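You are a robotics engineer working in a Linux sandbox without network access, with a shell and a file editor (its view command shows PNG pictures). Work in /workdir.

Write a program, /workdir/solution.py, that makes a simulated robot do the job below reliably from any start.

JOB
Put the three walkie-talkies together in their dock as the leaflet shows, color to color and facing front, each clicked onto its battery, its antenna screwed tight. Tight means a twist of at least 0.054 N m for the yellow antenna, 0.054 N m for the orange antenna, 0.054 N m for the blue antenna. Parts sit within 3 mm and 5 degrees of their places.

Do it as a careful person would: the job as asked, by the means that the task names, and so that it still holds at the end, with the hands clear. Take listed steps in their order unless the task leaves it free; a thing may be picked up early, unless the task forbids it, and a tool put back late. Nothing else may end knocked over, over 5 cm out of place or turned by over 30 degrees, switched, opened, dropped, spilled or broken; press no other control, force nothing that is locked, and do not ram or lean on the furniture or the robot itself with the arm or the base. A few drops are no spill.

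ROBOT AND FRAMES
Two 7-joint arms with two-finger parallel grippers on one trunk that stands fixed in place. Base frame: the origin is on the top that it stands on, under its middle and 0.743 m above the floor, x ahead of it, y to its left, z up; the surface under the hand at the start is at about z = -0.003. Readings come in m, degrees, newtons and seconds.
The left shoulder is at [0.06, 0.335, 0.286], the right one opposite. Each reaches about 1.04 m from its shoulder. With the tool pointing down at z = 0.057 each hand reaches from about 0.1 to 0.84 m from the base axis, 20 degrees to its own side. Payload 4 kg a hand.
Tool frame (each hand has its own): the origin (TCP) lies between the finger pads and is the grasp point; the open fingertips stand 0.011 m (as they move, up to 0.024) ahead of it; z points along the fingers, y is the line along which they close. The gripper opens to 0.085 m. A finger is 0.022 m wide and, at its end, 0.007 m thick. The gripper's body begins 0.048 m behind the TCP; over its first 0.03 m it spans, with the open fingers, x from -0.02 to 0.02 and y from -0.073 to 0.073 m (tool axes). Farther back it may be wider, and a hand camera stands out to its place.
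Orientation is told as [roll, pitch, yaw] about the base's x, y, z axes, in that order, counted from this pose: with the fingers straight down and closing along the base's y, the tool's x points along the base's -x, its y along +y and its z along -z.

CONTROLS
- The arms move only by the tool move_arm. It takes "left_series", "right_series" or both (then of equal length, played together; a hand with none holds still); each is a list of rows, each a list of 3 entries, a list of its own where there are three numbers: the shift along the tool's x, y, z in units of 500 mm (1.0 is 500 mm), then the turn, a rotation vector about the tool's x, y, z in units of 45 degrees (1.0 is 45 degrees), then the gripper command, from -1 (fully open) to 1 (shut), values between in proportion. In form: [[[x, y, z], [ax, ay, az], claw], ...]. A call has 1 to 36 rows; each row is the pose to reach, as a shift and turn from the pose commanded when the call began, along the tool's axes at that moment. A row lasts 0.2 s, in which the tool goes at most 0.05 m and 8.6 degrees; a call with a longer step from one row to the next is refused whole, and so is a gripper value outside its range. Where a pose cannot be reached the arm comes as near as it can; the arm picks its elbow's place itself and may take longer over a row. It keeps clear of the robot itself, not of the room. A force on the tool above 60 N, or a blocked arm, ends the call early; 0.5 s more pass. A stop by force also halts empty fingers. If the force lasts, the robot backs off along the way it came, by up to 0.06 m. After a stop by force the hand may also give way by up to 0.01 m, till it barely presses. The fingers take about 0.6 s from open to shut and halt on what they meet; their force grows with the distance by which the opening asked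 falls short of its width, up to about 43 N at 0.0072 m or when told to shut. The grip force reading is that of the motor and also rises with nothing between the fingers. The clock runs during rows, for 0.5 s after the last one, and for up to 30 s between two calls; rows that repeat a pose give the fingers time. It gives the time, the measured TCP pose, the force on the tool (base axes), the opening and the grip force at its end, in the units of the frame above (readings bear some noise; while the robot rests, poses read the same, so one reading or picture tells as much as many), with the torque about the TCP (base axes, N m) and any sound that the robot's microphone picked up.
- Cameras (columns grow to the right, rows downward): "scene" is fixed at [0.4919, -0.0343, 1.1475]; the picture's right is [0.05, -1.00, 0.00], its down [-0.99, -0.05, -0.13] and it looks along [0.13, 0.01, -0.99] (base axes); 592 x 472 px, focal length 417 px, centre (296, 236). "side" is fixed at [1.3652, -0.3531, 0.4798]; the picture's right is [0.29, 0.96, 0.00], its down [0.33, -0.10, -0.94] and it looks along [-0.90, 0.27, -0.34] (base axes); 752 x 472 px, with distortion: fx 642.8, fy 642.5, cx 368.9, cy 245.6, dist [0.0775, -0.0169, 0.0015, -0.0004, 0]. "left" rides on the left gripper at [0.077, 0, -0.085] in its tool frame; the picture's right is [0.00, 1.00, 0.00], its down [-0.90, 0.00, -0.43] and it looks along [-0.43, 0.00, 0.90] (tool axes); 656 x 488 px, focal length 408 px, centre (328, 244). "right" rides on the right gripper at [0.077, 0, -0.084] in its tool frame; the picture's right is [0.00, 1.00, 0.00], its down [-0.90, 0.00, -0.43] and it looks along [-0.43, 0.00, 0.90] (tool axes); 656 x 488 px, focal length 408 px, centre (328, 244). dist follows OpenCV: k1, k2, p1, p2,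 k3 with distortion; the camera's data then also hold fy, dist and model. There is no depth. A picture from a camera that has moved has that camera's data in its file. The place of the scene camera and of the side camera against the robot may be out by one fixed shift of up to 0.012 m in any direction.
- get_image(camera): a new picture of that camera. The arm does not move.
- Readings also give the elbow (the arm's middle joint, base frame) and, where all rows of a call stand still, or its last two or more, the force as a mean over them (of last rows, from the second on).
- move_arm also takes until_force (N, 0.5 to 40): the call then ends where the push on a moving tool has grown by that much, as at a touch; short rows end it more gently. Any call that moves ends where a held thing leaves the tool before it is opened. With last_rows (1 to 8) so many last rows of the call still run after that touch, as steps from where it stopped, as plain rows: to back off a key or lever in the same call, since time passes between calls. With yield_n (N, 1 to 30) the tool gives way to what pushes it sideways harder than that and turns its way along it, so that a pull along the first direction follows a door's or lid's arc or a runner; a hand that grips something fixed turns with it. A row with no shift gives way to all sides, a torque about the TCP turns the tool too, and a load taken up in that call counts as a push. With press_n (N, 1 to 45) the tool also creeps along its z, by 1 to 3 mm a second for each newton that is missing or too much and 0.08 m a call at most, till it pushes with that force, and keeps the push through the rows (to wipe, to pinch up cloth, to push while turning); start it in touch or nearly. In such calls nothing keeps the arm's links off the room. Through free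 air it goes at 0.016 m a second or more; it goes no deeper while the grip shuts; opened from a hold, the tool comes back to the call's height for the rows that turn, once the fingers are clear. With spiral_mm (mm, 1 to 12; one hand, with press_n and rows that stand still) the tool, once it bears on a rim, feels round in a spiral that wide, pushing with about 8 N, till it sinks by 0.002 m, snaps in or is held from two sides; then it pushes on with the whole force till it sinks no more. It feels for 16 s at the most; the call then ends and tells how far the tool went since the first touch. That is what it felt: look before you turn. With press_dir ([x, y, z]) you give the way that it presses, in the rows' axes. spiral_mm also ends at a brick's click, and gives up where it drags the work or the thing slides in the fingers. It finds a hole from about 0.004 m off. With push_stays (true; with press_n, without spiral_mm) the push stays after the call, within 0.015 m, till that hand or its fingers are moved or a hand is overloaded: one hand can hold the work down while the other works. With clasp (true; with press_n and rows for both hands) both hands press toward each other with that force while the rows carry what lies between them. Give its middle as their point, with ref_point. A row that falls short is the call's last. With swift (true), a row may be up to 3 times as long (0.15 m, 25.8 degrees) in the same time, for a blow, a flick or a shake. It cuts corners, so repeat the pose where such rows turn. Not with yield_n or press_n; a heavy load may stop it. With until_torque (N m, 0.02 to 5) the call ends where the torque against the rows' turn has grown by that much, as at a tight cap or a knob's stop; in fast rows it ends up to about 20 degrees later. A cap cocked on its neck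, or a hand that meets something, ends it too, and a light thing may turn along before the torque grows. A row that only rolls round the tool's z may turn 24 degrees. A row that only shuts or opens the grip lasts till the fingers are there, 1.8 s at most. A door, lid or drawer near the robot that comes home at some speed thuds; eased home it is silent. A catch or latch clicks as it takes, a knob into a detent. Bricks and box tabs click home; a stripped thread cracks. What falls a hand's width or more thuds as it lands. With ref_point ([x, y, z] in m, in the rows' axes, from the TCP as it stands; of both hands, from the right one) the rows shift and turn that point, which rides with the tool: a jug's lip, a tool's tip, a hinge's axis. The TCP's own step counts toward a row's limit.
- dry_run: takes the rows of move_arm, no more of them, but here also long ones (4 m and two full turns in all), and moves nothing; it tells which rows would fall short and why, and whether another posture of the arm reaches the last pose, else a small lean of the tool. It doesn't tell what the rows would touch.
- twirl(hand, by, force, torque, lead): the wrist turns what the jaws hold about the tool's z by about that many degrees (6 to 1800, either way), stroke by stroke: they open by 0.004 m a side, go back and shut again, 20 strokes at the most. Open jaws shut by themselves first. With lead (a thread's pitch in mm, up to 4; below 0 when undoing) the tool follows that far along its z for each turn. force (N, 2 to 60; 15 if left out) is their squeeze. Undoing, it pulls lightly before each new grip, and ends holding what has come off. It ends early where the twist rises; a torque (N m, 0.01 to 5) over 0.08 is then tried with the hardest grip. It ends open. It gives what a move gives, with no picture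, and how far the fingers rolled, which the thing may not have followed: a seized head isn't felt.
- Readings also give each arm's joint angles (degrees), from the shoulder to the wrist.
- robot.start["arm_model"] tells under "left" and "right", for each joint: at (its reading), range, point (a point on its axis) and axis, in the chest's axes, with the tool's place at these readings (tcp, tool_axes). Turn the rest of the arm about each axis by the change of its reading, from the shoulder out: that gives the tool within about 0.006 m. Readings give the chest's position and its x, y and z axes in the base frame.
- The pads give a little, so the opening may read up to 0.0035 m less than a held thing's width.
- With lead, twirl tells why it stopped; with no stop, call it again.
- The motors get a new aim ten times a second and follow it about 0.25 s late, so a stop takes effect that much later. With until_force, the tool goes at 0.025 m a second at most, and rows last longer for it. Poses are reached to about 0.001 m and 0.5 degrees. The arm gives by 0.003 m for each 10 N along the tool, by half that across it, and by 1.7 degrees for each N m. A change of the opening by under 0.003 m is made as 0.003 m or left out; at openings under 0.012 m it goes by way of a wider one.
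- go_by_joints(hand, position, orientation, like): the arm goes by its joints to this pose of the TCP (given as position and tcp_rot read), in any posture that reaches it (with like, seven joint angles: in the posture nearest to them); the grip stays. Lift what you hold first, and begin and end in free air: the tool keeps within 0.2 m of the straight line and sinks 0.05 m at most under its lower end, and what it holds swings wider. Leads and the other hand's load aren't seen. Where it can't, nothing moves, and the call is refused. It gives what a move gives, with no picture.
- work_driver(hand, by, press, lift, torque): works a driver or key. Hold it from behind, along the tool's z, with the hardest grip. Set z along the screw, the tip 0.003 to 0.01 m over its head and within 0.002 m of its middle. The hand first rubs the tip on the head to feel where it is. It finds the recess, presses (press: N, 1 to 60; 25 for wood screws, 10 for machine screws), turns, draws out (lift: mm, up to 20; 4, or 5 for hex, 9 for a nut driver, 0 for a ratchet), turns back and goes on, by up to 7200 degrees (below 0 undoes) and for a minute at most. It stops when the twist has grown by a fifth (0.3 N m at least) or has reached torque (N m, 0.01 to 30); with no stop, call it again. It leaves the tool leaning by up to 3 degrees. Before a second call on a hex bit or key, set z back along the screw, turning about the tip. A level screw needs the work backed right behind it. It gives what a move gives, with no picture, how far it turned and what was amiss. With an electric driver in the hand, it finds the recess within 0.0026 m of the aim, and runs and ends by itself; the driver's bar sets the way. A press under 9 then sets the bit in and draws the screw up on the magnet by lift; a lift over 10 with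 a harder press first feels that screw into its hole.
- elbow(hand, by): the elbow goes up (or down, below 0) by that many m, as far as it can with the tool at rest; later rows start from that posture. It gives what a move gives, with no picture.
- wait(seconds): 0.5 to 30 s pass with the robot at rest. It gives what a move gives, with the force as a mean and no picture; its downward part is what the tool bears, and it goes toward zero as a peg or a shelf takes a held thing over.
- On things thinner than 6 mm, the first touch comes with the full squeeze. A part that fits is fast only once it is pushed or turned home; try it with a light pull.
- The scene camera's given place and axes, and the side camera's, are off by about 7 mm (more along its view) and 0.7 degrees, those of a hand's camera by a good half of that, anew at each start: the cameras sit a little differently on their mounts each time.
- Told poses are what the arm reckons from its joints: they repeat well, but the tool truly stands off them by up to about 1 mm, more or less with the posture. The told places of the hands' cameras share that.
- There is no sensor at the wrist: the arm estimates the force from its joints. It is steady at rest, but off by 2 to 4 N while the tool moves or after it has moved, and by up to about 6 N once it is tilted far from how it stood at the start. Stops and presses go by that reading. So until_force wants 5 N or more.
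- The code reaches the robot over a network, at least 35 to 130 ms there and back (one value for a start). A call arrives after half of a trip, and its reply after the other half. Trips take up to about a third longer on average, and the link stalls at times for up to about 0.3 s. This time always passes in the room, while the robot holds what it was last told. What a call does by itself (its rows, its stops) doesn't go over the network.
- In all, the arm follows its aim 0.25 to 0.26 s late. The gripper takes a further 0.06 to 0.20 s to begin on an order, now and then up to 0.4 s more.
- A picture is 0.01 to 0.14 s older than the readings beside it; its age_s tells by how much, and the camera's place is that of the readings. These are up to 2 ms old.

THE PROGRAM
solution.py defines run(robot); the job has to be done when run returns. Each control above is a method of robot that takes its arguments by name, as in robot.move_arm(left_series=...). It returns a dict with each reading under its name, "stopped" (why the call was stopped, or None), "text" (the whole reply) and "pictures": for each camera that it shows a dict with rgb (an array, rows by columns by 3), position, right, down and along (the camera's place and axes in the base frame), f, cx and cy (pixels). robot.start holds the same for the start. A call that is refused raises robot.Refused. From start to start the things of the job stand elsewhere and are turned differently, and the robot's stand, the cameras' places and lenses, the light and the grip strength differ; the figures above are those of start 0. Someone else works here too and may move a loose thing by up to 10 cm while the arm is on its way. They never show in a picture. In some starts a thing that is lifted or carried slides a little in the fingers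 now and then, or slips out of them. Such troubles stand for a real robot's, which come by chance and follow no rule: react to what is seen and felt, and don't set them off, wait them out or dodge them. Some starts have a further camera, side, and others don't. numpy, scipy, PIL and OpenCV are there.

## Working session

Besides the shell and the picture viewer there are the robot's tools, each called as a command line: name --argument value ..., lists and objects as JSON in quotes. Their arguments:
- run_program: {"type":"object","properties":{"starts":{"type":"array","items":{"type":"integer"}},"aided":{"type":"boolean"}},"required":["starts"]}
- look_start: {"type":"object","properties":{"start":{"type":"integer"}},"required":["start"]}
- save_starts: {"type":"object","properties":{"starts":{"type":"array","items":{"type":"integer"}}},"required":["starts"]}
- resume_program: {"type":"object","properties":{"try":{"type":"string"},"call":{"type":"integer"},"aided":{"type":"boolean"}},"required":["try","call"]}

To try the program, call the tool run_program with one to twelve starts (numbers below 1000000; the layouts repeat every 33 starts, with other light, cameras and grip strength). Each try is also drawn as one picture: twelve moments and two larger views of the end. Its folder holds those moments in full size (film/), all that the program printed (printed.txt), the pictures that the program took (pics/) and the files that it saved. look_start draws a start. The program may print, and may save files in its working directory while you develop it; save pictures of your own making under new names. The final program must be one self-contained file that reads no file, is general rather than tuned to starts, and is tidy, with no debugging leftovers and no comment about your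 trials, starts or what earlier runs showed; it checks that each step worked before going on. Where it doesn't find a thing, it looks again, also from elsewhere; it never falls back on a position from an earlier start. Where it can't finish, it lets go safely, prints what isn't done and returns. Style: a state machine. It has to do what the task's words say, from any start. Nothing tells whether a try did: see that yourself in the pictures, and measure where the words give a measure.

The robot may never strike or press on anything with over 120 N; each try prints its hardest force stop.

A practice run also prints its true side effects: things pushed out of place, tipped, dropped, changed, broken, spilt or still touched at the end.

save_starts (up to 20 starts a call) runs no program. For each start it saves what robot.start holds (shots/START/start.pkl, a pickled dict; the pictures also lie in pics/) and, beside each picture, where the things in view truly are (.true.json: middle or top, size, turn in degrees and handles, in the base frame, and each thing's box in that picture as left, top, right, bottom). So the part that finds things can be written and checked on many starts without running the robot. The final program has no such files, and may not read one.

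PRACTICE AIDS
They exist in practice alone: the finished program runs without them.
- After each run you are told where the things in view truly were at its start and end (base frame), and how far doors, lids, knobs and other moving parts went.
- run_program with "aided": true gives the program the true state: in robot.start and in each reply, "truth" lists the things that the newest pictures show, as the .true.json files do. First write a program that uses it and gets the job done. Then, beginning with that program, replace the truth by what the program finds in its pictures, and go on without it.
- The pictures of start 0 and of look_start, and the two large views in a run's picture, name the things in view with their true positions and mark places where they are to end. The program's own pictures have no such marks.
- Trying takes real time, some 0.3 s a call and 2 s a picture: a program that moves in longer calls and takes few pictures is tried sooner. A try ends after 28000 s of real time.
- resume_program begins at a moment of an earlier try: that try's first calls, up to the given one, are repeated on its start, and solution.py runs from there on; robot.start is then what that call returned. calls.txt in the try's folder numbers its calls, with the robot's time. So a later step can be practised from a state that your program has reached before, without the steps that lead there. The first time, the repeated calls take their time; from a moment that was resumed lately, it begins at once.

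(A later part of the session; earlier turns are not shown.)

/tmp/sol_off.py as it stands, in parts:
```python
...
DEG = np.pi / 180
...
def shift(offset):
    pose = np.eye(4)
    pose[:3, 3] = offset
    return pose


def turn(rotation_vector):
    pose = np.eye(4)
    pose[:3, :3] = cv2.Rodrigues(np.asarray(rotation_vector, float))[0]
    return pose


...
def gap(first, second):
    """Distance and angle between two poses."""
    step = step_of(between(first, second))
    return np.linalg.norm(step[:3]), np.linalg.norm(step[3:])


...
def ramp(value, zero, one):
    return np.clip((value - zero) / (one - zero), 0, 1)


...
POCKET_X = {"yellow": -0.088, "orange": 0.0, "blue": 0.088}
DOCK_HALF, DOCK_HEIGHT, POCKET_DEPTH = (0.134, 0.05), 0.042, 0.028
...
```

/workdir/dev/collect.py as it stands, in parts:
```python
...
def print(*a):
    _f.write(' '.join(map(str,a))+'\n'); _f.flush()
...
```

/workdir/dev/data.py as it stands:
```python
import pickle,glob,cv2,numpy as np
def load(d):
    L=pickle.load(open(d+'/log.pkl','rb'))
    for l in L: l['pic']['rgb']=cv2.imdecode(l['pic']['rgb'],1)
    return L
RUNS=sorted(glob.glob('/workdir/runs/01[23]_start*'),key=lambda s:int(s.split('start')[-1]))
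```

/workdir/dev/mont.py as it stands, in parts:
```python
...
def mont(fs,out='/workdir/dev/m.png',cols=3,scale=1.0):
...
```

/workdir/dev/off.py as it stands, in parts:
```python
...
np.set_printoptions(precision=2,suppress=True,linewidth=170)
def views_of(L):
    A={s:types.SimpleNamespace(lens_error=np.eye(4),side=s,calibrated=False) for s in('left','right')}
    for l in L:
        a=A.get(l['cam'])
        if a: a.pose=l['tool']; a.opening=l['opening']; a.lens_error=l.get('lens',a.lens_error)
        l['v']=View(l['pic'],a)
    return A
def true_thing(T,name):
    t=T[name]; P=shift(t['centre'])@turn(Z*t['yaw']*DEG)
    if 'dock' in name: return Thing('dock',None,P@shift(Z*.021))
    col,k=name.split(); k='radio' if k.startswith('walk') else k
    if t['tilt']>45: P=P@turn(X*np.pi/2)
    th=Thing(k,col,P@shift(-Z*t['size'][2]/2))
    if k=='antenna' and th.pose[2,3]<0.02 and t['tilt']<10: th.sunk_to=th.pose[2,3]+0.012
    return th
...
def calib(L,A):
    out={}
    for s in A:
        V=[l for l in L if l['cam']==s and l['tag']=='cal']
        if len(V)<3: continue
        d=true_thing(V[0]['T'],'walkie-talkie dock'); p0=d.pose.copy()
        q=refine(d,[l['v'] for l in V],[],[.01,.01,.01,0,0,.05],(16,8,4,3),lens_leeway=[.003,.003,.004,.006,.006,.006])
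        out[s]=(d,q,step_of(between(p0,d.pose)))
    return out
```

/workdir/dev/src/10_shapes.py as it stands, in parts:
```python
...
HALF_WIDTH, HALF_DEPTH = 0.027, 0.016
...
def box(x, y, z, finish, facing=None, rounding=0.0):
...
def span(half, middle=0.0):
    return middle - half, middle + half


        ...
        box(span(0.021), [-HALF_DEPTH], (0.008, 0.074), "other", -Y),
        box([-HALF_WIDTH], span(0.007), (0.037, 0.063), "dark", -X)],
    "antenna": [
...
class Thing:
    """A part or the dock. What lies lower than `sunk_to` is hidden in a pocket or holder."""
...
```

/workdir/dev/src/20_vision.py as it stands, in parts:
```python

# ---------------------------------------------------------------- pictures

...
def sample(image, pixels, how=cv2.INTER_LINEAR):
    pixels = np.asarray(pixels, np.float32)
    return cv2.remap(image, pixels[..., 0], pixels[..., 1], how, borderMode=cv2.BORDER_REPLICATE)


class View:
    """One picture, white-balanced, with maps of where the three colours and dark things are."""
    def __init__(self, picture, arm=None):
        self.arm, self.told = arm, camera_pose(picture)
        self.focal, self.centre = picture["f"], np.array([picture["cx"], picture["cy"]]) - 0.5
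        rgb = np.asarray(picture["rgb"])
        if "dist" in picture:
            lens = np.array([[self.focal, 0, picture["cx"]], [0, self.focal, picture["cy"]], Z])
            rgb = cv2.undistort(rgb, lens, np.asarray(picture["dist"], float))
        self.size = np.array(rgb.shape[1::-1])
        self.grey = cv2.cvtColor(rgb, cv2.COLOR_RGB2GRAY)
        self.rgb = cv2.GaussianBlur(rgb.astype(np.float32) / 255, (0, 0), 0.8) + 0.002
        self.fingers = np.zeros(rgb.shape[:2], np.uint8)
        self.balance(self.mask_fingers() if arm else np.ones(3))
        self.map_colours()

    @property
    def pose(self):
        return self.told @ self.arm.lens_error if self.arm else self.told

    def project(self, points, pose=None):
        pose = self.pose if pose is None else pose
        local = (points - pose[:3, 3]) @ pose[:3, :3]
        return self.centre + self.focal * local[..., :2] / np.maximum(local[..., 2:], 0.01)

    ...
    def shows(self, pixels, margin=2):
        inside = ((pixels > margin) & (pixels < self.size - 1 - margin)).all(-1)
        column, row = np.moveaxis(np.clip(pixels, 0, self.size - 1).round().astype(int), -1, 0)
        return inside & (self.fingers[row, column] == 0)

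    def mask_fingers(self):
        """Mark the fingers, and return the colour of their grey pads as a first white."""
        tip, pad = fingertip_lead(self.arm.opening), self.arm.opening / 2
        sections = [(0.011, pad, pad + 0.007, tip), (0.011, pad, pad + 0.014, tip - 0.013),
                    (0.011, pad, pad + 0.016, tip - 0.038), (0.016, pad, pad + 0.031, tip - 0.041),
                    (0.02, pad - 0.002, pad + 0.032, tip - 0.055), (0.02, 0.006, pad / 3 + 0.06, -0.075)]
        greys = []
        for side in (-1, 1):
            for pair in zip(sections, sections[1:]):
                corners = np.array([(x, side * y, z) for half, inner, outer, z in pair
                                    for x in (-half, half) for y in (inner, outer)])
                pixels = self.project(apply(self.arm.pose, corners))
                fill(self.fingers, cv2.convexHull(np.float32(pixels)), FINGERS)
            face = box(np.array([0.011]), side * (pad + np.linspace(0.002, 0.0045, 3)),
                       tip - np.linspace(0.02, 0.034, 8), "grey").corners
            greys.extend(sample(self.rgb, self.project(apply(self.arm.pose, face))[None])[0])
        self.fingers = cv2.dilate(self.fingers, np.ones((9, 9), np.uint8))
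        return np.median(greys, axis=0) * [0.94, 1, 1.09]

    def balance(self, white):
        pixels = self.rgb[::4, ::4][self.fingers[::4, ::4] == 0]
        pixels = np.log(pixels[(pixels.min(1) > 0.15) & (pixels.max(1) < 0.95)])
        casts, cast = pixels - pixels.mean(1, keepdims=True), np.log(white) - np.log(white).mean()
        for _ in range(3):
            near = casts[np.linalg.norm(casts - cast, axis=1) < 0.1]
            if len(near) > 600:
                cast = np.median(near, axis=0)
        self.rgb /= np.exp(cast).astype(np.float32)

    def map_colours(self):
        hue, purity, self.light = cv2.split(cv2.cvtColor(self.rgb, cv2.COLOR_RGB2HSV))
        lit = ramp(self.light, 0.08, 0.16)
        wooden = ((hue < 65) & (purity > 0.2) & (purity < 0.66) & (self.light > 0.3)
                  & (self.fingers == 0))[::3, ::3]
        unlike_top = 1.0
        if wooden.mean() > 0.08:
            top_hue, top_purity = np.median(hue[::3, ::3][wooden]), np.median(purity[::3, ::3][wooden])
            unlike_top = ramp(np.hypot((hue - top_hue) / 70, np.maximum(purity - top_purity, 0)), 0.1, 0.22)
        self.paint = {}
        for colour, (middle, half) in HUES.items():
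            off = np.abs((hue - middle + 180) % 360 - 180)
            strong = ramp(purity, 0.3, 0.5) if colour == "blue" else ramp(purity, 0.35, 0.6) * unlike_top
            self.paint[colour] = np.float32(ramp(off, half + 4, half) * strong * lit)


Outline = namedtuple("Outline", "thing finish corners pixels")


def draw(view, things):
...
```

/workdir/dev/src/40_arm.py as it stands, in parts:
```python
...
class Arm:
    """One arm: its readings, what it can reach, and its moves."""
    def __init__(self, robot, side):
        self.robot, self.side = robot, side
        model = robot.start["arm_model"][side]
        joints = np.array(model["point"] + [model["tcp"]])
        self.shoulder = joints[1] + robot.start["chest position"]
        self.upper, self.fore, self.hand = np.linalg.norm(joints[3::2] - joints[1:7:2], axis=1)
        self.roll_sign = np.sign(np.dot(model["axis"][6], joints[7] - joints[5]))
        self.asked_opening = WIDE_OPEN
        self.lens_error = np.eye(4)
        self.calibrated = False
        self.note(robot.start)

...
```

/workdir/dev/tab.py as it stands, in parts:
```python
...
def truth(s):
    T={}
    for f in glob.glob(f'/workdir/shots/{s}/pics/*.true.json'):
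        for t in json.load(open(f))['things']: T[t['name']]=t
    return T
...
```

View /workdir/dev/m.png

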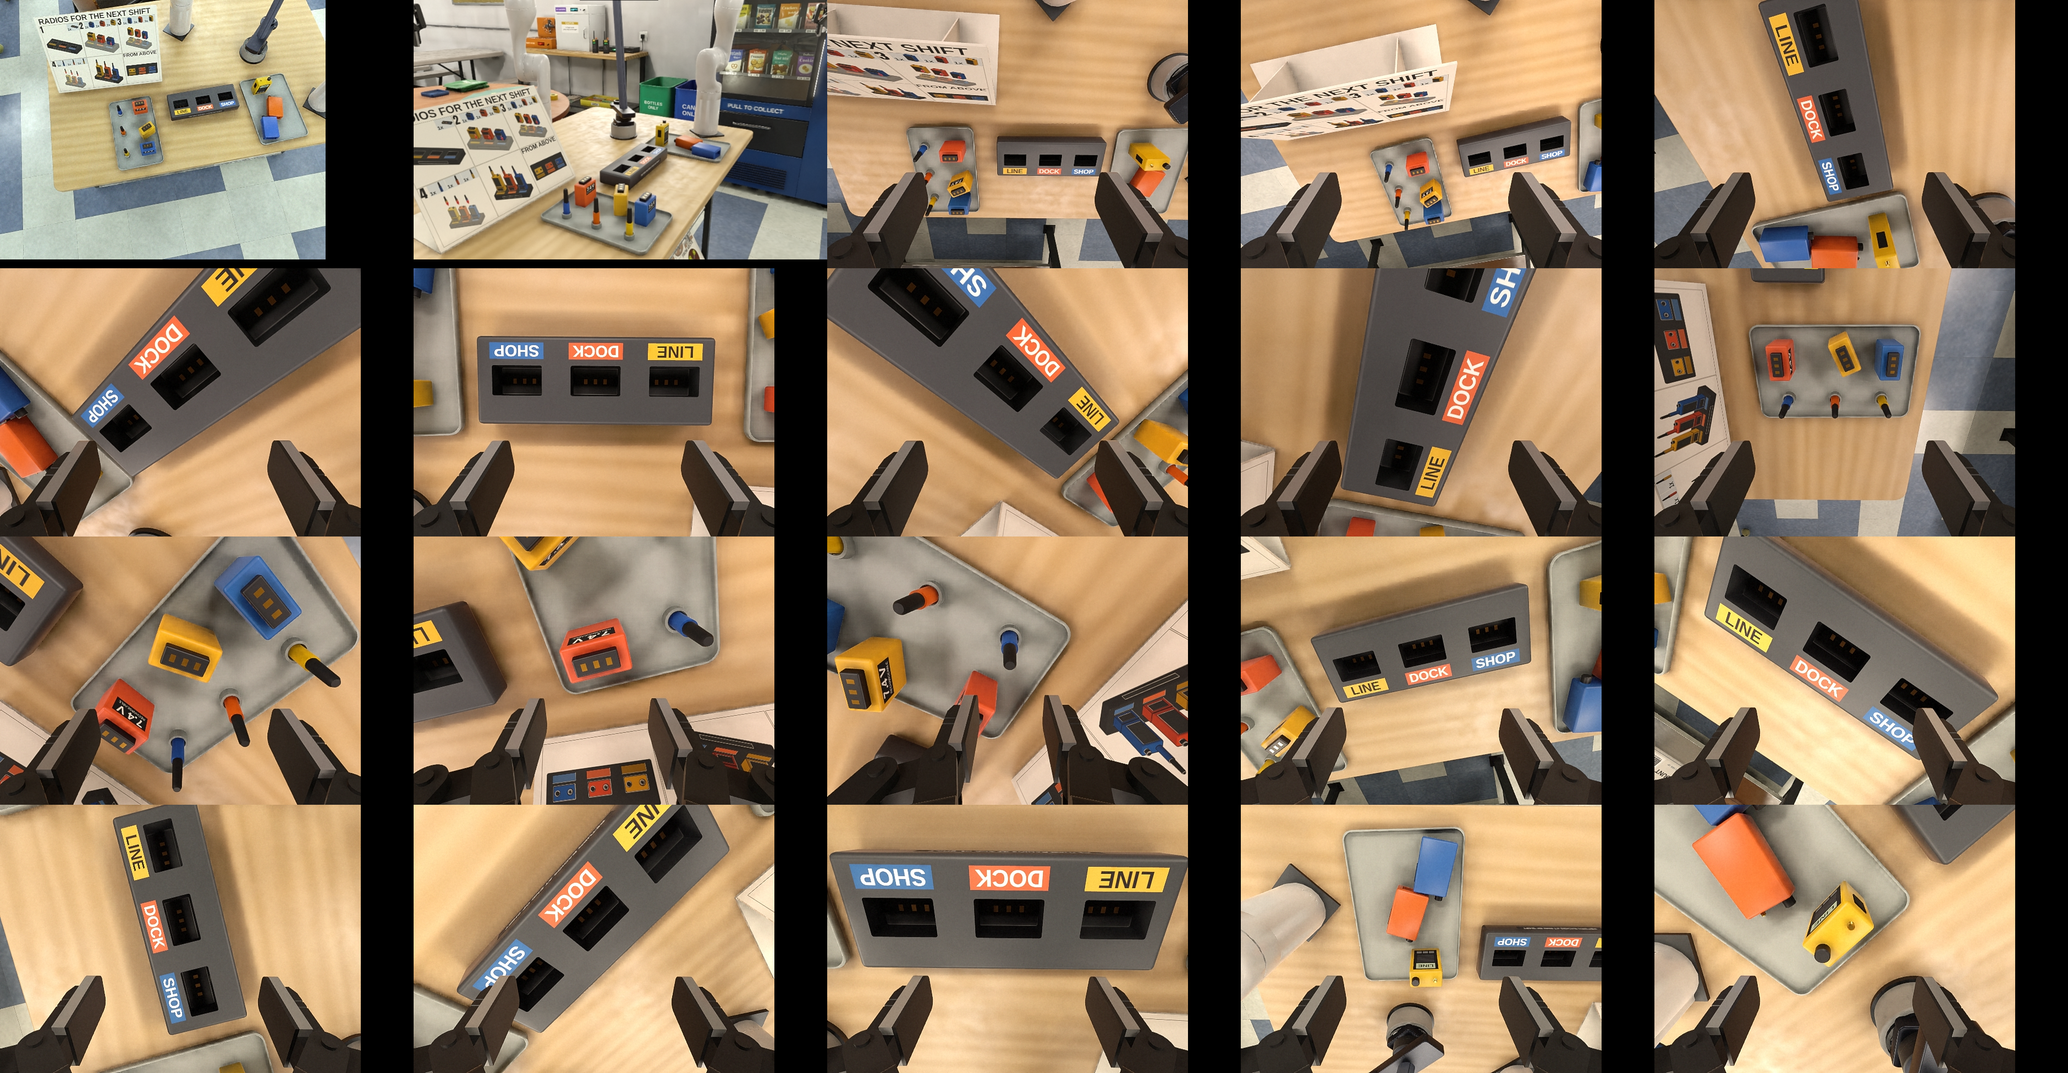

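```bash
cd /workdir
python3 - <<'EOF'
import re
p='/workdir/dev/src/20_vision.py'; s=open(p).read()
s=s.replace("""            self.paint[colour] = np.float32(ramp(off, half + 4, half) * strong * lit)
""","""            self.paint[colour] = np.float32(ramp(off, half + 4, half) * strong * lit)
        shade = self.light / np.percentile(self.light[::4, ::4], 85)
        plain = 1 - np.maximum.reduce(list(self.paint.values()))
        self.paint["dark"] = np.float32(ramp(shade, 0.52, 0.38) * plain)
        self.paint["grey"] = np.float32(ramp(shade, 0.7, 0.55) * plain)
""")
open(p,'w').write(s)
p='/workdir/dev/src/10_shapes.py'; s=open(p).read()
s=s.replace("""        box([-HALF_WIDTH], span(0.007), (0.037, 0.063), "dark", -X)],""","""        box([-HALF_WIDTH], span(0.007), (0.037, 0.063), "dark", -X),
        box(span(0.019), span(0.009), [0], "dark", -Z)],""")
open(p,'w').write(s)
EOF
cat > /tmp/t1.py <<'EOF'
import sys; sys.path.insert(0,'/workdir/dev')
from off import *
ims=[]
for r in RUNS[::2]:
    L=load(r); A=views_of(L)
    for l in [l for l in L if l['tag']=='near'][::4]:
        v=l['v']; im=np.uint8(np.clip(v.rgb*255,0,255))
        m=np.full(im.shape,200.)
        for c,k in (('grey',(110,110,110)),('dark',(0,0,0)),('yellow',(255,255,0)),('orange',(255,60,0)),('blue',(0,0,255))):
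            m+= v.paint[c][...,None]*(np.array(k)-m)
        ims+=[im,np.uint8(m)]
mont(ims[:24],cols=6,scale=0.5)
EOF
python3 /tmp/t1.py
```

```text
(no output)
```

View /workdir/dev/m.png

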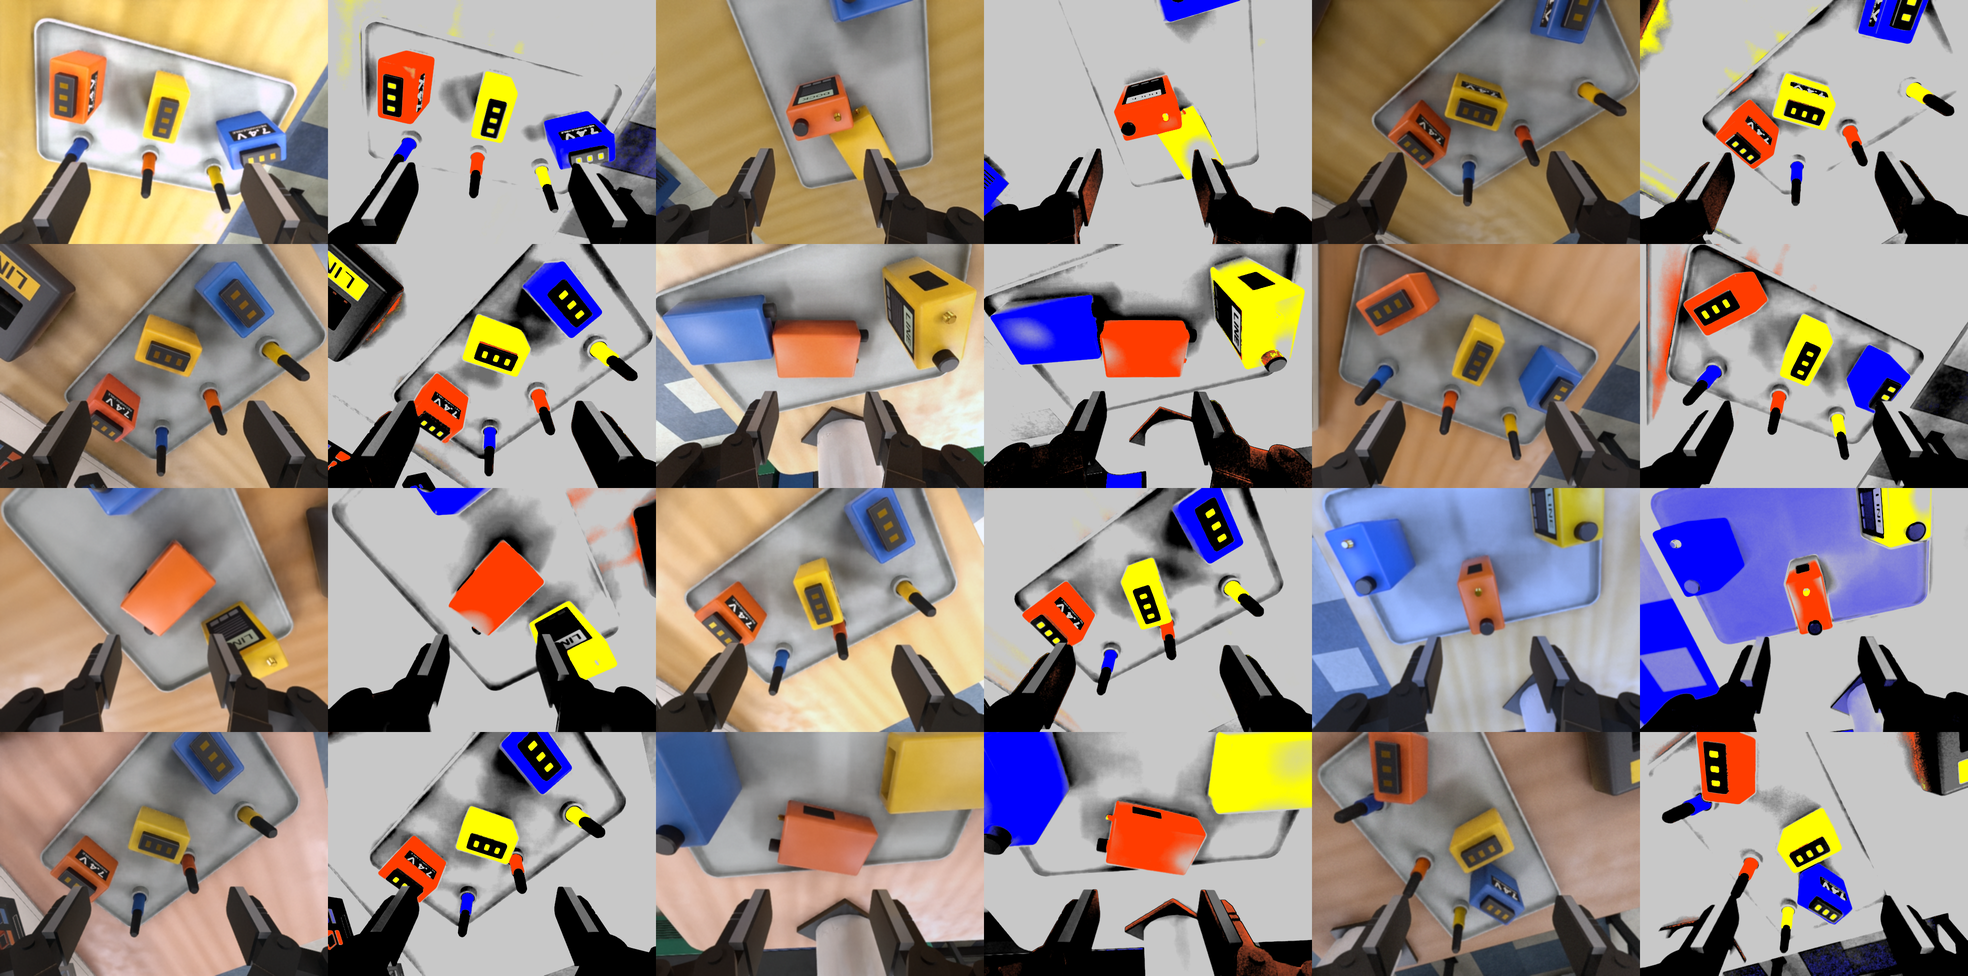

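```bash
cd /workdir && python3 - <<'EOF'
p='/workdir/dev/src/10_shapes.py'; s=open(p).read()
s=s.replace("""(0.037, 0.063), "dark", -X),
        box(span(0.019), span(0.009), [0], "dark", -Z)],""","""(0.037, 0.063), "dark", -X)],""")
open(p,'w').write(s)
EOF
cat > /tmp/t1.py <<'EOF'
import sys; sys.path.insert(0,'/workdir/dev')
from off import *
ob=View.balance
def bal(self,white):
    r=self.rgb[0,0].copy(); ob(self,white); c=np.log(r/self.rgb[0,0]); w=np.log(white); self.dbg=(c[0]-c[2],w[0]-w[2],white.mean())
View.balance=bal
for r in RUNS:
    L=load(r); A=views_of(L)
    for s in A:
        print(r[-3:],s[0],' '.join('%d/%d'%(l['v'].dbg[0]*100,l['v'].dbg[1]*100) for l in L if l['cam']==s),'|',' '.join('%d'%(l['v'].dbg[2]*100) for l in L if l['cam']==s))
EOF
python3 /tmp/t1.py
```

```text
rt2 l 0/-6 -1/0 0/-11 0/-1 0/4 3/-9 2/5 2/-2 2/2 | 39 39 45 38 36 36 35 42 40
rt2 r 2/-12 4/-12 5/-10 -1/-8 -2/4 -2/-10 -2/2 -2/0 7/-6 4/0 3/-6 3/-8 | 64 60 57 52 51 67 55 57 70 55 53 62
rt5 l 1/18 0/0 -2/-7 -1/2 7/20 4/-9 3/0 3/13 2/3 | 24 17 37 37 36 35 37 15 15
rt5 r 13/-5 13/-5 3/-2 1/1 1/-6 0/0 0/4 11/0 8/-1 9/0 8/6 | 64 58 46 47 56 46 47 58 46 47 45
rt6 l 26/46 25/42 23/36 23/44 | 13 10 20 14
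rt6 r 21/4 22/3 22/2 20/3 20/5 19/13 17/13 16/12 18/13 17/18 21/9 18/7 | 25 31 35 41 22 32 38 39 34 28 29 40
rt8 l -4/-4 19/36 47/47 89/72 17/35 52/52 19/37 18/21 19/21 | 39 19 25 24 13 18 29 19 38
rt8 r 9/12 11/8 11/11 5/26 2/16 2/17 31/31 8/18 5/7 6/17 6/9 | 19 20 18 17 20 17 13 20 16 22 38
rt9 l 16/8 13/11 12/6 13/11 13/15 17/3 17/5 17/19 17/10 | 55 48 50 45 47 50 46 43 47
rt9 r 21/27 21/23 55/35 11/29 12/33 59/48 55/34 20/27 16/31 17/28 17/24 | 14 18 13 18 17 13 14 15 14 24 30
t11 l 4/-4 3/-2 3/-9 1/-1 1/5 6/-1 6/4 5/2 5/2 | 57 57 63 50 65 57 52 54 55
t11 r 4/-9 5/-12 4/-8 1/-13 -3/-3 -2/-10 -4/8 -4/-1 3/-8 2/-4 5/21 5/11 | 25 26 26 29 20 26 23 25 29 29 21 31
t12 l -14/-2 -14/-3 -15/-18 -16/-14 -16/-17 -8/-23 -8/-5 -9/-10 -8/-16 | 43 35 45 35 58 59 39 41 39
t12 r -17/-14 -17/-8 -18/-23 -18/-19 -18/-23 -5/-22 -8/-18 -4/-16 -3/-17 | 36 39 56 54 55 50 55 45 37
t13 l 1/4 1/13 2/-3 3/4 3/6 5/-9 6/-4 6/17 5/3 | 56 43 42 39 45 44 40 34 45
t13 r 14/1 16/0 6/1 5/3 5/-7 4/-1 4/8 11/2 8/1 12/0 10/12 | 65 57 45 44 51 50 56 56 49 49 40
t16 l 50/36 47/28 6/17 60/66 62/52 32/33 57/42 57/42 8/18 | 17 16 16 12 17 14 17 20 21
t16 r 17/10 16/4 10/2 9/3 9/0 9/9 9/20 17/12 14/14 16/4 14/9 | 36 49 41 43 35 35 32 42 33 44 53
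t24 l 16/10 16/9 16/3 15/11 14/18 17/10 17/19 16/3 16/17 | 45 38 52 41 50 52 46 46 43
t24 r 9/4 12/-2 11/-2 12/4 30/30 7/20 5/19 5/8 11/-4 10/7 12/28 12/20 | 35 37 38 24 35 27 39 46 35 57 18 15
t25 l 16/33 15/29 14/24 52/38 53/43 17/29 51/39 18/28 17/14 | 20 19 17 16 18 16 19 22 41
t25 r -16/-24 -16/-30 -26/-34 -27/-32 -24/-32 -27/-31 -27/-14 -16/-28 -20/-30 -18/-16 -20/-3 | 17 17 21 17 20 14 14 15 17 15 21
t31 l -2/-10 -6/-1 -7/-13 -7/-6 -7/-5 -1/-15 -1/-14 -2/-1 -2/-1 | 46 39 54 48 54 52 49 46 47
t31 r 8/0 8/-3 0/8 -1/0 0/-8 -1/-2 -1/6 6/3 4/0 5/-6 4/-1 | 25 21 17 26 26 27 26 18 20 51 43
t32 l 33/16 -3/-5 42/25 36/19 41/25 1/18 1/16 0/16 | 19 30 11 13 16 19 22 25
t32 r 8/-4 8/-5 8/16 40/21 -1/0 -2/4 -1/1 39/21 5/0 4/2 8/1 6/20 | 17 19 18 20 19 22 24 16 15 19 30 20
t33 l 8/16 34/34 5/16 6/31 5/24 10/13 11/15 13/36 10/6 | 31 17 16 18 15 18 22 36 38
t33 r -3/-5 -4/1 -3/-1 -13/-2 -15/-7 -12/6 13/13 -16/-3 -3/-7 -10/-7 -9/-3 -8/15 | 10 10 10 11 14 14 16 18 15 16 19 14
```

```bash
cd /workdir && python3 - <<'EOF'
p='/workdir/dev/src/20_vision.py'; s=open(p).read()
a=s.index("    def balance(self, white):"); b=s.index("    def map_colours")
s=s[:a]+s[b:]
s=s.replace("""        self.balance(self.mask_fingers() if arm else np.ones(3))
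""","""        if arm:
            self.mask_fingers()
            self.rgb /= arm.white
""")
s=s.replace('''        """Mark the fingers, and return the colour of their grey pads as a first white."""
''','')
s=s.replace("        greys = []\n","")
a=s.index("            face = box(np.array([0.011])"); b=s.index("        self.fingers = cv2.dilate")
s=s[:a]+s[b:]
s=s.replace("        return np.median(greys, axis=0) * [0.94, 1, 1.09]\n","")
open(p,'w').write(s)
p='/workdir/dev/src/40_arm.py'; s=open(p).read()
s=s.replace("        self.lens_error = np.eye(4)\n","        self.lens_error, self.white = np.eye(4), np.ones(3, np.float32)\n")
open(p,'w').write(s)
p='/workdir/dev/off.py'; s=open(p).read()
s=s.replace("lens_error=np.eye(4),side=s","lens_error=np.eye(4),white=np.ones(3,np.float32),side=s")
s=s.replace("def views_of(L):\n    A={","def views_of(L,A=None):\n    A=A or {")
open(p,'w').write(s)
EOF
cat > dev/src/30_finding.py <<'EOF'


# ---------------------------------------------------------------- finding things

CELL = 0.005
MAP_CORNER, MAP_CELLS = np.array([-0.5, -0.9]), 360


def plan_view(view, image, height):
    """The image laid onto a level of the map (rows along x), and where the view shows that."""
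    cells = np.moveaxis(np.indices((MAP_CELLS, MAP_CELLS)), 0, -1)
    pixels = view.project(np.insert(MAP_CORNER + CELL * cells, 2, height, axis=-1))
    return sample(image, pixels), view.shows(pixels)


def spot_dock(view):
    """The likeliest place of the dock, a dark top with three labels in a row, and its score."""
    rgb, shown = plan_view(view, view.rgb, DOCK_HEIGHT)
    rgb = cv2.GaussianBlur(rgb, (0, 0), 0.8) / np.percentile(view.light[::4, ::4], 85)
    (red, green, blue), light = cv2.split(rgb), rgb.max(-1)
    tints = {"yellow": np.minimum(red, green) - blue, "orange": red - green, "blue": blue - red}
    maps = {colour: ramp(tint, 0.0, 0.3) for colour, tint in tints.items()}
    maps["dark"], maps["grey"] = ramp(light, 0.65, 0.2), ramp(light, 0.9, 0.5)
    maps = {name: np.pad(np.log(np.where(shown, value, 0.3) + 0.05), 30, constant_values=-3)
            for name, value in maps.items()}
    probes = [probe for colour, x in POCKET_X.items() for side in (-1, 1)
              for probe in ((colour, x + side * 0.017, -0.033), ("dark", x + side * 0.012, 0.0),
                            ("grey", x + side * 0.022, 0.034), ("grey", x + side * 0.039, -0.025))]
    best = -np.inf, None
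    for yaw in np.arange(0, 360, 3) * DEG:
        score = 0
        for name, x, y in probes:
            row, column = 30 + np.round(turn(Z * yaw)[:2, :2] @ [x, y] / CELL).astype(int)
            score = score + maps[name][row:row + MAP_CELLS, column:column + MAP_CELLS]
        if score.max() > best[0]:
            place = MAP_CORNER + CELL * np.array(np.unravel_index(score.argmax(), score.shape))
            best = score.max(), shift([*place, DOCK_HEIGHT]) @ turn(Z * yaw)
    return np.exp(best[0] / len(probes)), Thing("dock", pose=best[1])
EOF
cat > /tmp/t1.py <<'EOF'
import sys,time; sys.path.insert(0,'/workdir/dev')
from off import *; from tab import truth
def rep(v,T):
    t=time.time(); q,d=spot_dock(v); t=time.time()-t
    if 'walkie-talkie dock' not in T: return '%.2f (%.2f %.2f)'%(q,*d.pose[:2,3])
    g=gap(d.pose,true_thing(T,'walkie-talkie dock').pose)
    return '%.2f%s'%(q,'(%d,%d)'%(g[0]*1000,g[1]/DEG) if g[0]<.12 and g[1]<.3 else 'XXX')
for s in range(33):
    d=pickle.load(open(f'/workdir/shots/{s}/start.pkl','rb')); T=truth(s)
    R=types.SimpleNamespace(start=d)
    print(s,*[c[:2]+' '+rep(View(p,Arm(R,c) if c in('left','right') else None),T) for c,p in d['pictures'].items()])
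for r in RUNS:
    L=load(r); A=views_of(L)
    print(r[-3:],*[l['tag'][0]+rep(l['v'],l['T']) for l in L if l['tag'] in('park','high','tray')])
EOF
time python3 /tmp/t1.py
```

```text
0 sc 1.03(21,1) ri 0.59XXX le 0.96(5,1) si 0.80XXX
1 sc 0.77(38,1) ri 0.74XXX le 0.88(9,2) si 0.90(14,2)
2 sc 0.95(30,1) ri 0.74XXX le 1.04(3,1) si 0.80XXX
3 sc 0.96(20,2) ri 0.52XXX le 0.78XXX si 0.92(55,0)
4 sc 0.94(40,3) ri 0.54XXX le 0.98(12,2) si 0.81XXX
5 sc 1.01(16,3) ri 0.60XXX le 0.97(3,6) si 0.94(31,0)
6 sc 1.01(12,3) ri 0.51XXX le 0.73XXX si 0.88XXX
7 sc 0.94(18,3) ri 0.79XXX le 1.00(16,3) si 1.00(31,0)
8 sc 0.87(30,2) ri 0.78XXX le 0.97(10,0) si 0.87XXX
9 sc 0.99(7,0) ri 0.64XXX le 0.83(11,1) si 0.86XXX
10 sc 0.94(26,1) ri 0.76XXX le 1.03(9,1) si 0.80XXX
11 sc 0.99(11,2) ri 0.77XXX le 0.99(4,3) si 0.84(36,0)
12 sc 0.94(37,3) ri 0.60XXX le 1.01(12,2) si 0.82XXX
13 sc 0.78(14,4) ri 0.59XXX le 0.85(4,2) si 0.73XXX
14 sc 0.99(7,1) ri 0.85(15,1) le 0.63XXX si 0.84(31,1)
15 sc 0.80 (0.93 -0.29) ri 0.46 (0.31 -0.48) le 0.54 (0.96 -0.19) si 0.65 (0.34 -0.49)
16 sc 0.72XXX ri 0.57XXX le 0.72XXX si 0.94(36,1)
17 sc 1.00(10,0) ri 0.64(24,6) le 0.73(7,0) si 0.83XXX
18 sc 1.01(14,2) ri 0.50XXX le 0.76XXX si 0.81XXX
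19 sc 0.92(56,1) ri 0.78XXX le 1.02(7,1) si 0.86XXX
20 sc 0.99(11,2) ri 0.54XXX le 0.94(8,2) si 0.85XXX
21 sc 1.02(10,1) ri 0.51XXX le 0.66XXX si 0.78XXX
22 sc 0.81(26,0) ri 0.69(17,0) le 0.94(9,2) si 0.75XXX
23 sc 1.01(16,1) ri 0.78XXX le 0.76XXX si 0.98(15,1)
24 sc 0.95(19,2) ri 0.73XXX le 0.99(8,1) si 0.83XXX
25 sc 0.93(32,2) ri 0.49XXX le 0.75(11,0) si 0.84(46,0)
26 sc 0.98(12,2) ri 0.54XXX le 0.73XXX si 0.84XXX
27 sc 0.91(44,1) ri 0.77XXX le 0.99(9,3) si 1.00(23,2)
28 sc 0.98(30,0) ri 0.67(10,5) le 1.03(8,0) si 0.82XXX
29 sc 0.99(12,2) ri 0.72XXX le 0.96(8,4) si 0.80XXX
30 sc 1.01(11,0) ri 0.80XXX le 1.00(7,0) si 0.99(15,0)
31 sc 0.88(46,2) ri 0.49XXX le 0.63XXX si 0.78(28,2)
32 sc 1.02(12,0) ri 0.58XXX le 1.02(12,0) si 0.99(31,3)
rt2 p0.96(30,1) p0.82(21,1) h0.99(15,1) h0.96(15,1) h0.97(15,1) t0.70XXX t0.80(10,1)
rt5 p1.01(16,3) p0.87XXX h0.98(3,0) h1.00(3,3) t0.49XXX t0.72(18,3)
rt6 p1.01(12,3) p0.88XXX h1.00(8,0) h0.98(15,3) h0.95(25,3) t0.65XXX
rt8 p0.88(30,2) p0.88XXX h1.00(9,2) h1.00(14,0) h1.00(6,0) t0.74XXX t0.89(3,0)
rt9 p0.99(7,0) p0.86XXX h0.96(14,0) h0.93(14,0) t0.66XXX t0.79(13,5)
t11 p0.99(11,2) p0.86(36,0) h1.01(5,3) h1.01(8,0) h0.99(8,0) t0.76XXX t0.93(20,0)
t12 p0.95(37,3) p0.82XXX t0.68XXX t1.03(20,2)
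t13 p1.01(14,2) p0.73XXX h0.94(3,1) h0.99(4,1) t0.63XXX t0.66(7,2)
t16 p1.00(11,2) p0.94(36,1) h0.99(6,4) h0.92(6,4) t0.70XXX t0.83(7,2)
t24 p0.96(24,4) p0.82XXX h1.00(4,1) h1.01(10,2) h0.90(17,1) t0.73XXX t0.72(9,1)
t25 p0.99(31,0) p0.85(46,0) h0.87(19,0) h0.85(22,0) t0.68XXX t0.68(10,2)
t31 p0.89(46,2) p0.78(28,2) h0.83(18,4) h0.87(18,2) t0.63XXX t0.75(15,1)
t32 p1.02(8,0) p0.97(31,3) h1.03(12,0) h1.03(16,0) h1.02(16,0) t0.73(9,0) t0.70XXX
t33 p1.00(14,1) p0.90(28,1) h1.00(5,4) h0.99(5,4) h0.98(5,4) t0.56XXX t0.94(14,1)
real	0m41.574s
user	0m41.072s
sys	0m1.218s
```

```bash
cd /workdir && python3 - <<'EOF'
p='/workdir/dev/src/30_finding.py'; s=open(p).read()
s=s.replace("""    tints = {"yellow": np.minimum(red, green) - blue, "orange": red - green, "blue": blue - red}
    maps = {colour: ramp(tint, 0.0, 0.3) for colour, tint in tints.items()}
    maps["dark"], maps["grey"] = ramp(light, 0.65, 0.2), ramp(light, 0.9, 0.5)
    maps = {name: np.pad(np.log(np.where(shown, value, 0.3) + 0.05), 30, constant_values=-3)
            for name, value in maps.items()}
""","""    maps = {"yellow": ramp(green - blue - np.abs(red - green), -0.05, 0.3) ** 2,
            "orange": ramp(red - green - np.abs(green - blue), -0.05, 0.15) ** 2,
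            "blue": ramp(blue - red, -0.05, 0.25) ** 2,
            "dark": ramp(light, 0.65, 0.15), "grey": ramp(light, 0.9, 0.45)}
    maps = {name: np.pad(np.log(np.where(shown, value, 0.2) + 0.02), 30, constant_values=-4)
            for name, value in maps.items()}
""")
open(p,'w').write(s)
EOF
time python3 /tmp/t1.py | sed 's/([0-9]*,[0-9])//g' | paste - - | cut -c1-200
```

```text
0 sc 0.96 ri 0.45(23,13) le 0.89 si 0.65XXX	1 sc 0.71 ri 0.62XXX le 0.79 si 0.79
2 sc 0.83 ri 0.62XXX le 0.98 si 0.69	3 sc 0.77 ri 0.40XXX le 0.67XXX si 0.77
4 sc 0.85 ri 0.39XXX le 0.82 si 0.69XXX	5 sc 0.97 ri 0.48XXX le 0.80 si 0.79
6 sc 0.91 ri 0.34XXX le 0.61XXX si 0.71XXX	7 sc 0.83 ri 0.67XXX le 0.91 si 0.84
8 sc 0.70 ri 0.66XXX le 0.87 si 0.69XXX	9 sc 0.91 ri 0.52XXX le 0.71 si 0.66XXX
10 sc 0.77 ri 0.64XXX le 0.98 si 0.63XXX	11 sc 0.88 ri 0.66XXX le 0.89 si 0.70
12 sc 0.75 ri 0.50XXX le 0.94 si 0.69XXX	13 sc 0.64 ri 0.48XXX le 0.73 si 0.60XXX
14 sc 0.94 ri 0.67 le 0.51XXX si 0.71	15 sc 0.67 (0.94 -0.29) ri 0.33 (0.32 -0.47) le 0.39 (0.96 -0.19) si 0.54 (1.01 0.62)
16 sc 0.56XXX ri 0.37XXX le 0.61XXX si 0.86	17 sc 0.97 ri 0.47 le 0.61 si 0.68XXX
18 sc 0.94 ri 0.36XXX le 0.63XXX si 0.62XXX	19 sc 0.77 ri 0.66XXX le 0.97 si 0.69XXX
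20 sc 0.95 ri 0.40XXX le 0.86 si 0.62XXX	21 sc 0.96 ri 0.38XXX le 0.55XXX si 0.70XXX
22 sc 0.65XXX ri 0.54 le 0.85 si 0.62XXX	23 sc 0.96 ri 0.66XXX le 0.64XXX si 0.84
24 sc 0.84 ri 0.61XXX le 0.92 si 0.70XXX	25 sc 0.85 ri 0.35XXX le 0.63XXX si 0.71
26 sc 0.85 ri 0.39XXX le 0.62XXX si 0.69XXX	27 sc 0.78 ri 0.65XXX le 0.89 si 0.91
28 sc 0.93 ri 0.54 le 1.01 si 0.68XXX	29 sc 0.91 ri 0.59XXX le 0.86 si 0.69XXX
30 sc 0.94 ri 0.68XXX le 0.87 si 0.91	31 sc 0.80 ri 0.33XXX le 0.52XXX si 0.59XXX
32 sc 0.94 ri 0.45XXX le 0.98 si 0.90	rt2 p0.85 p0.72 h0.81 h0.75 h0.79 t0.58XXX t0.70
rt5 p0.97 p0.71 h0.89 h0.93 t0.34XXX t0.54	rt6 p0.91 p0.72XXX h0.95 h0.89 h0.83 t0.52XXX
rt8 p0.72 p0.69XXX h0.89 h0.90 h0.89 t0.62XXX t0.80	rt9 p0.92 p0.66XXX h0.82 h0.81 t0.54XXX t0.67
t11 p0.88 p0.73 h0.95 h0.95 h0.90 t0.65XXX t0.83	t12 p0.77 p0.69XXX t0.56XXX t0.99
t13 p0.90 p0.60XXX h0.83 h0.88 t0.51XXX t0.53	t16 p0.86 p0.87 h0.92 h0.78 t0.58XXX t0.71
t24 p0.87 p0.69XXX h0.95 h0.96 h0.80 t0.60XXX t0.61	t25 p0.93 p0.72 h0.80 h0.77 t0.57XXX t0.56
t31 p0.81 p0.59XXX h0.71 h0.77 t0.51XXX t0.59	t32 p0.94 p0.88 h1.00 h0.99 h0.99 t0.60 t0.59XXX
t33 p0.93 p0.79 h0.94 h0.91 h0.91 t0.44XXX t0.84	
real	0m41.620s
user	0m41.257s
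sys	0m1.117s
```

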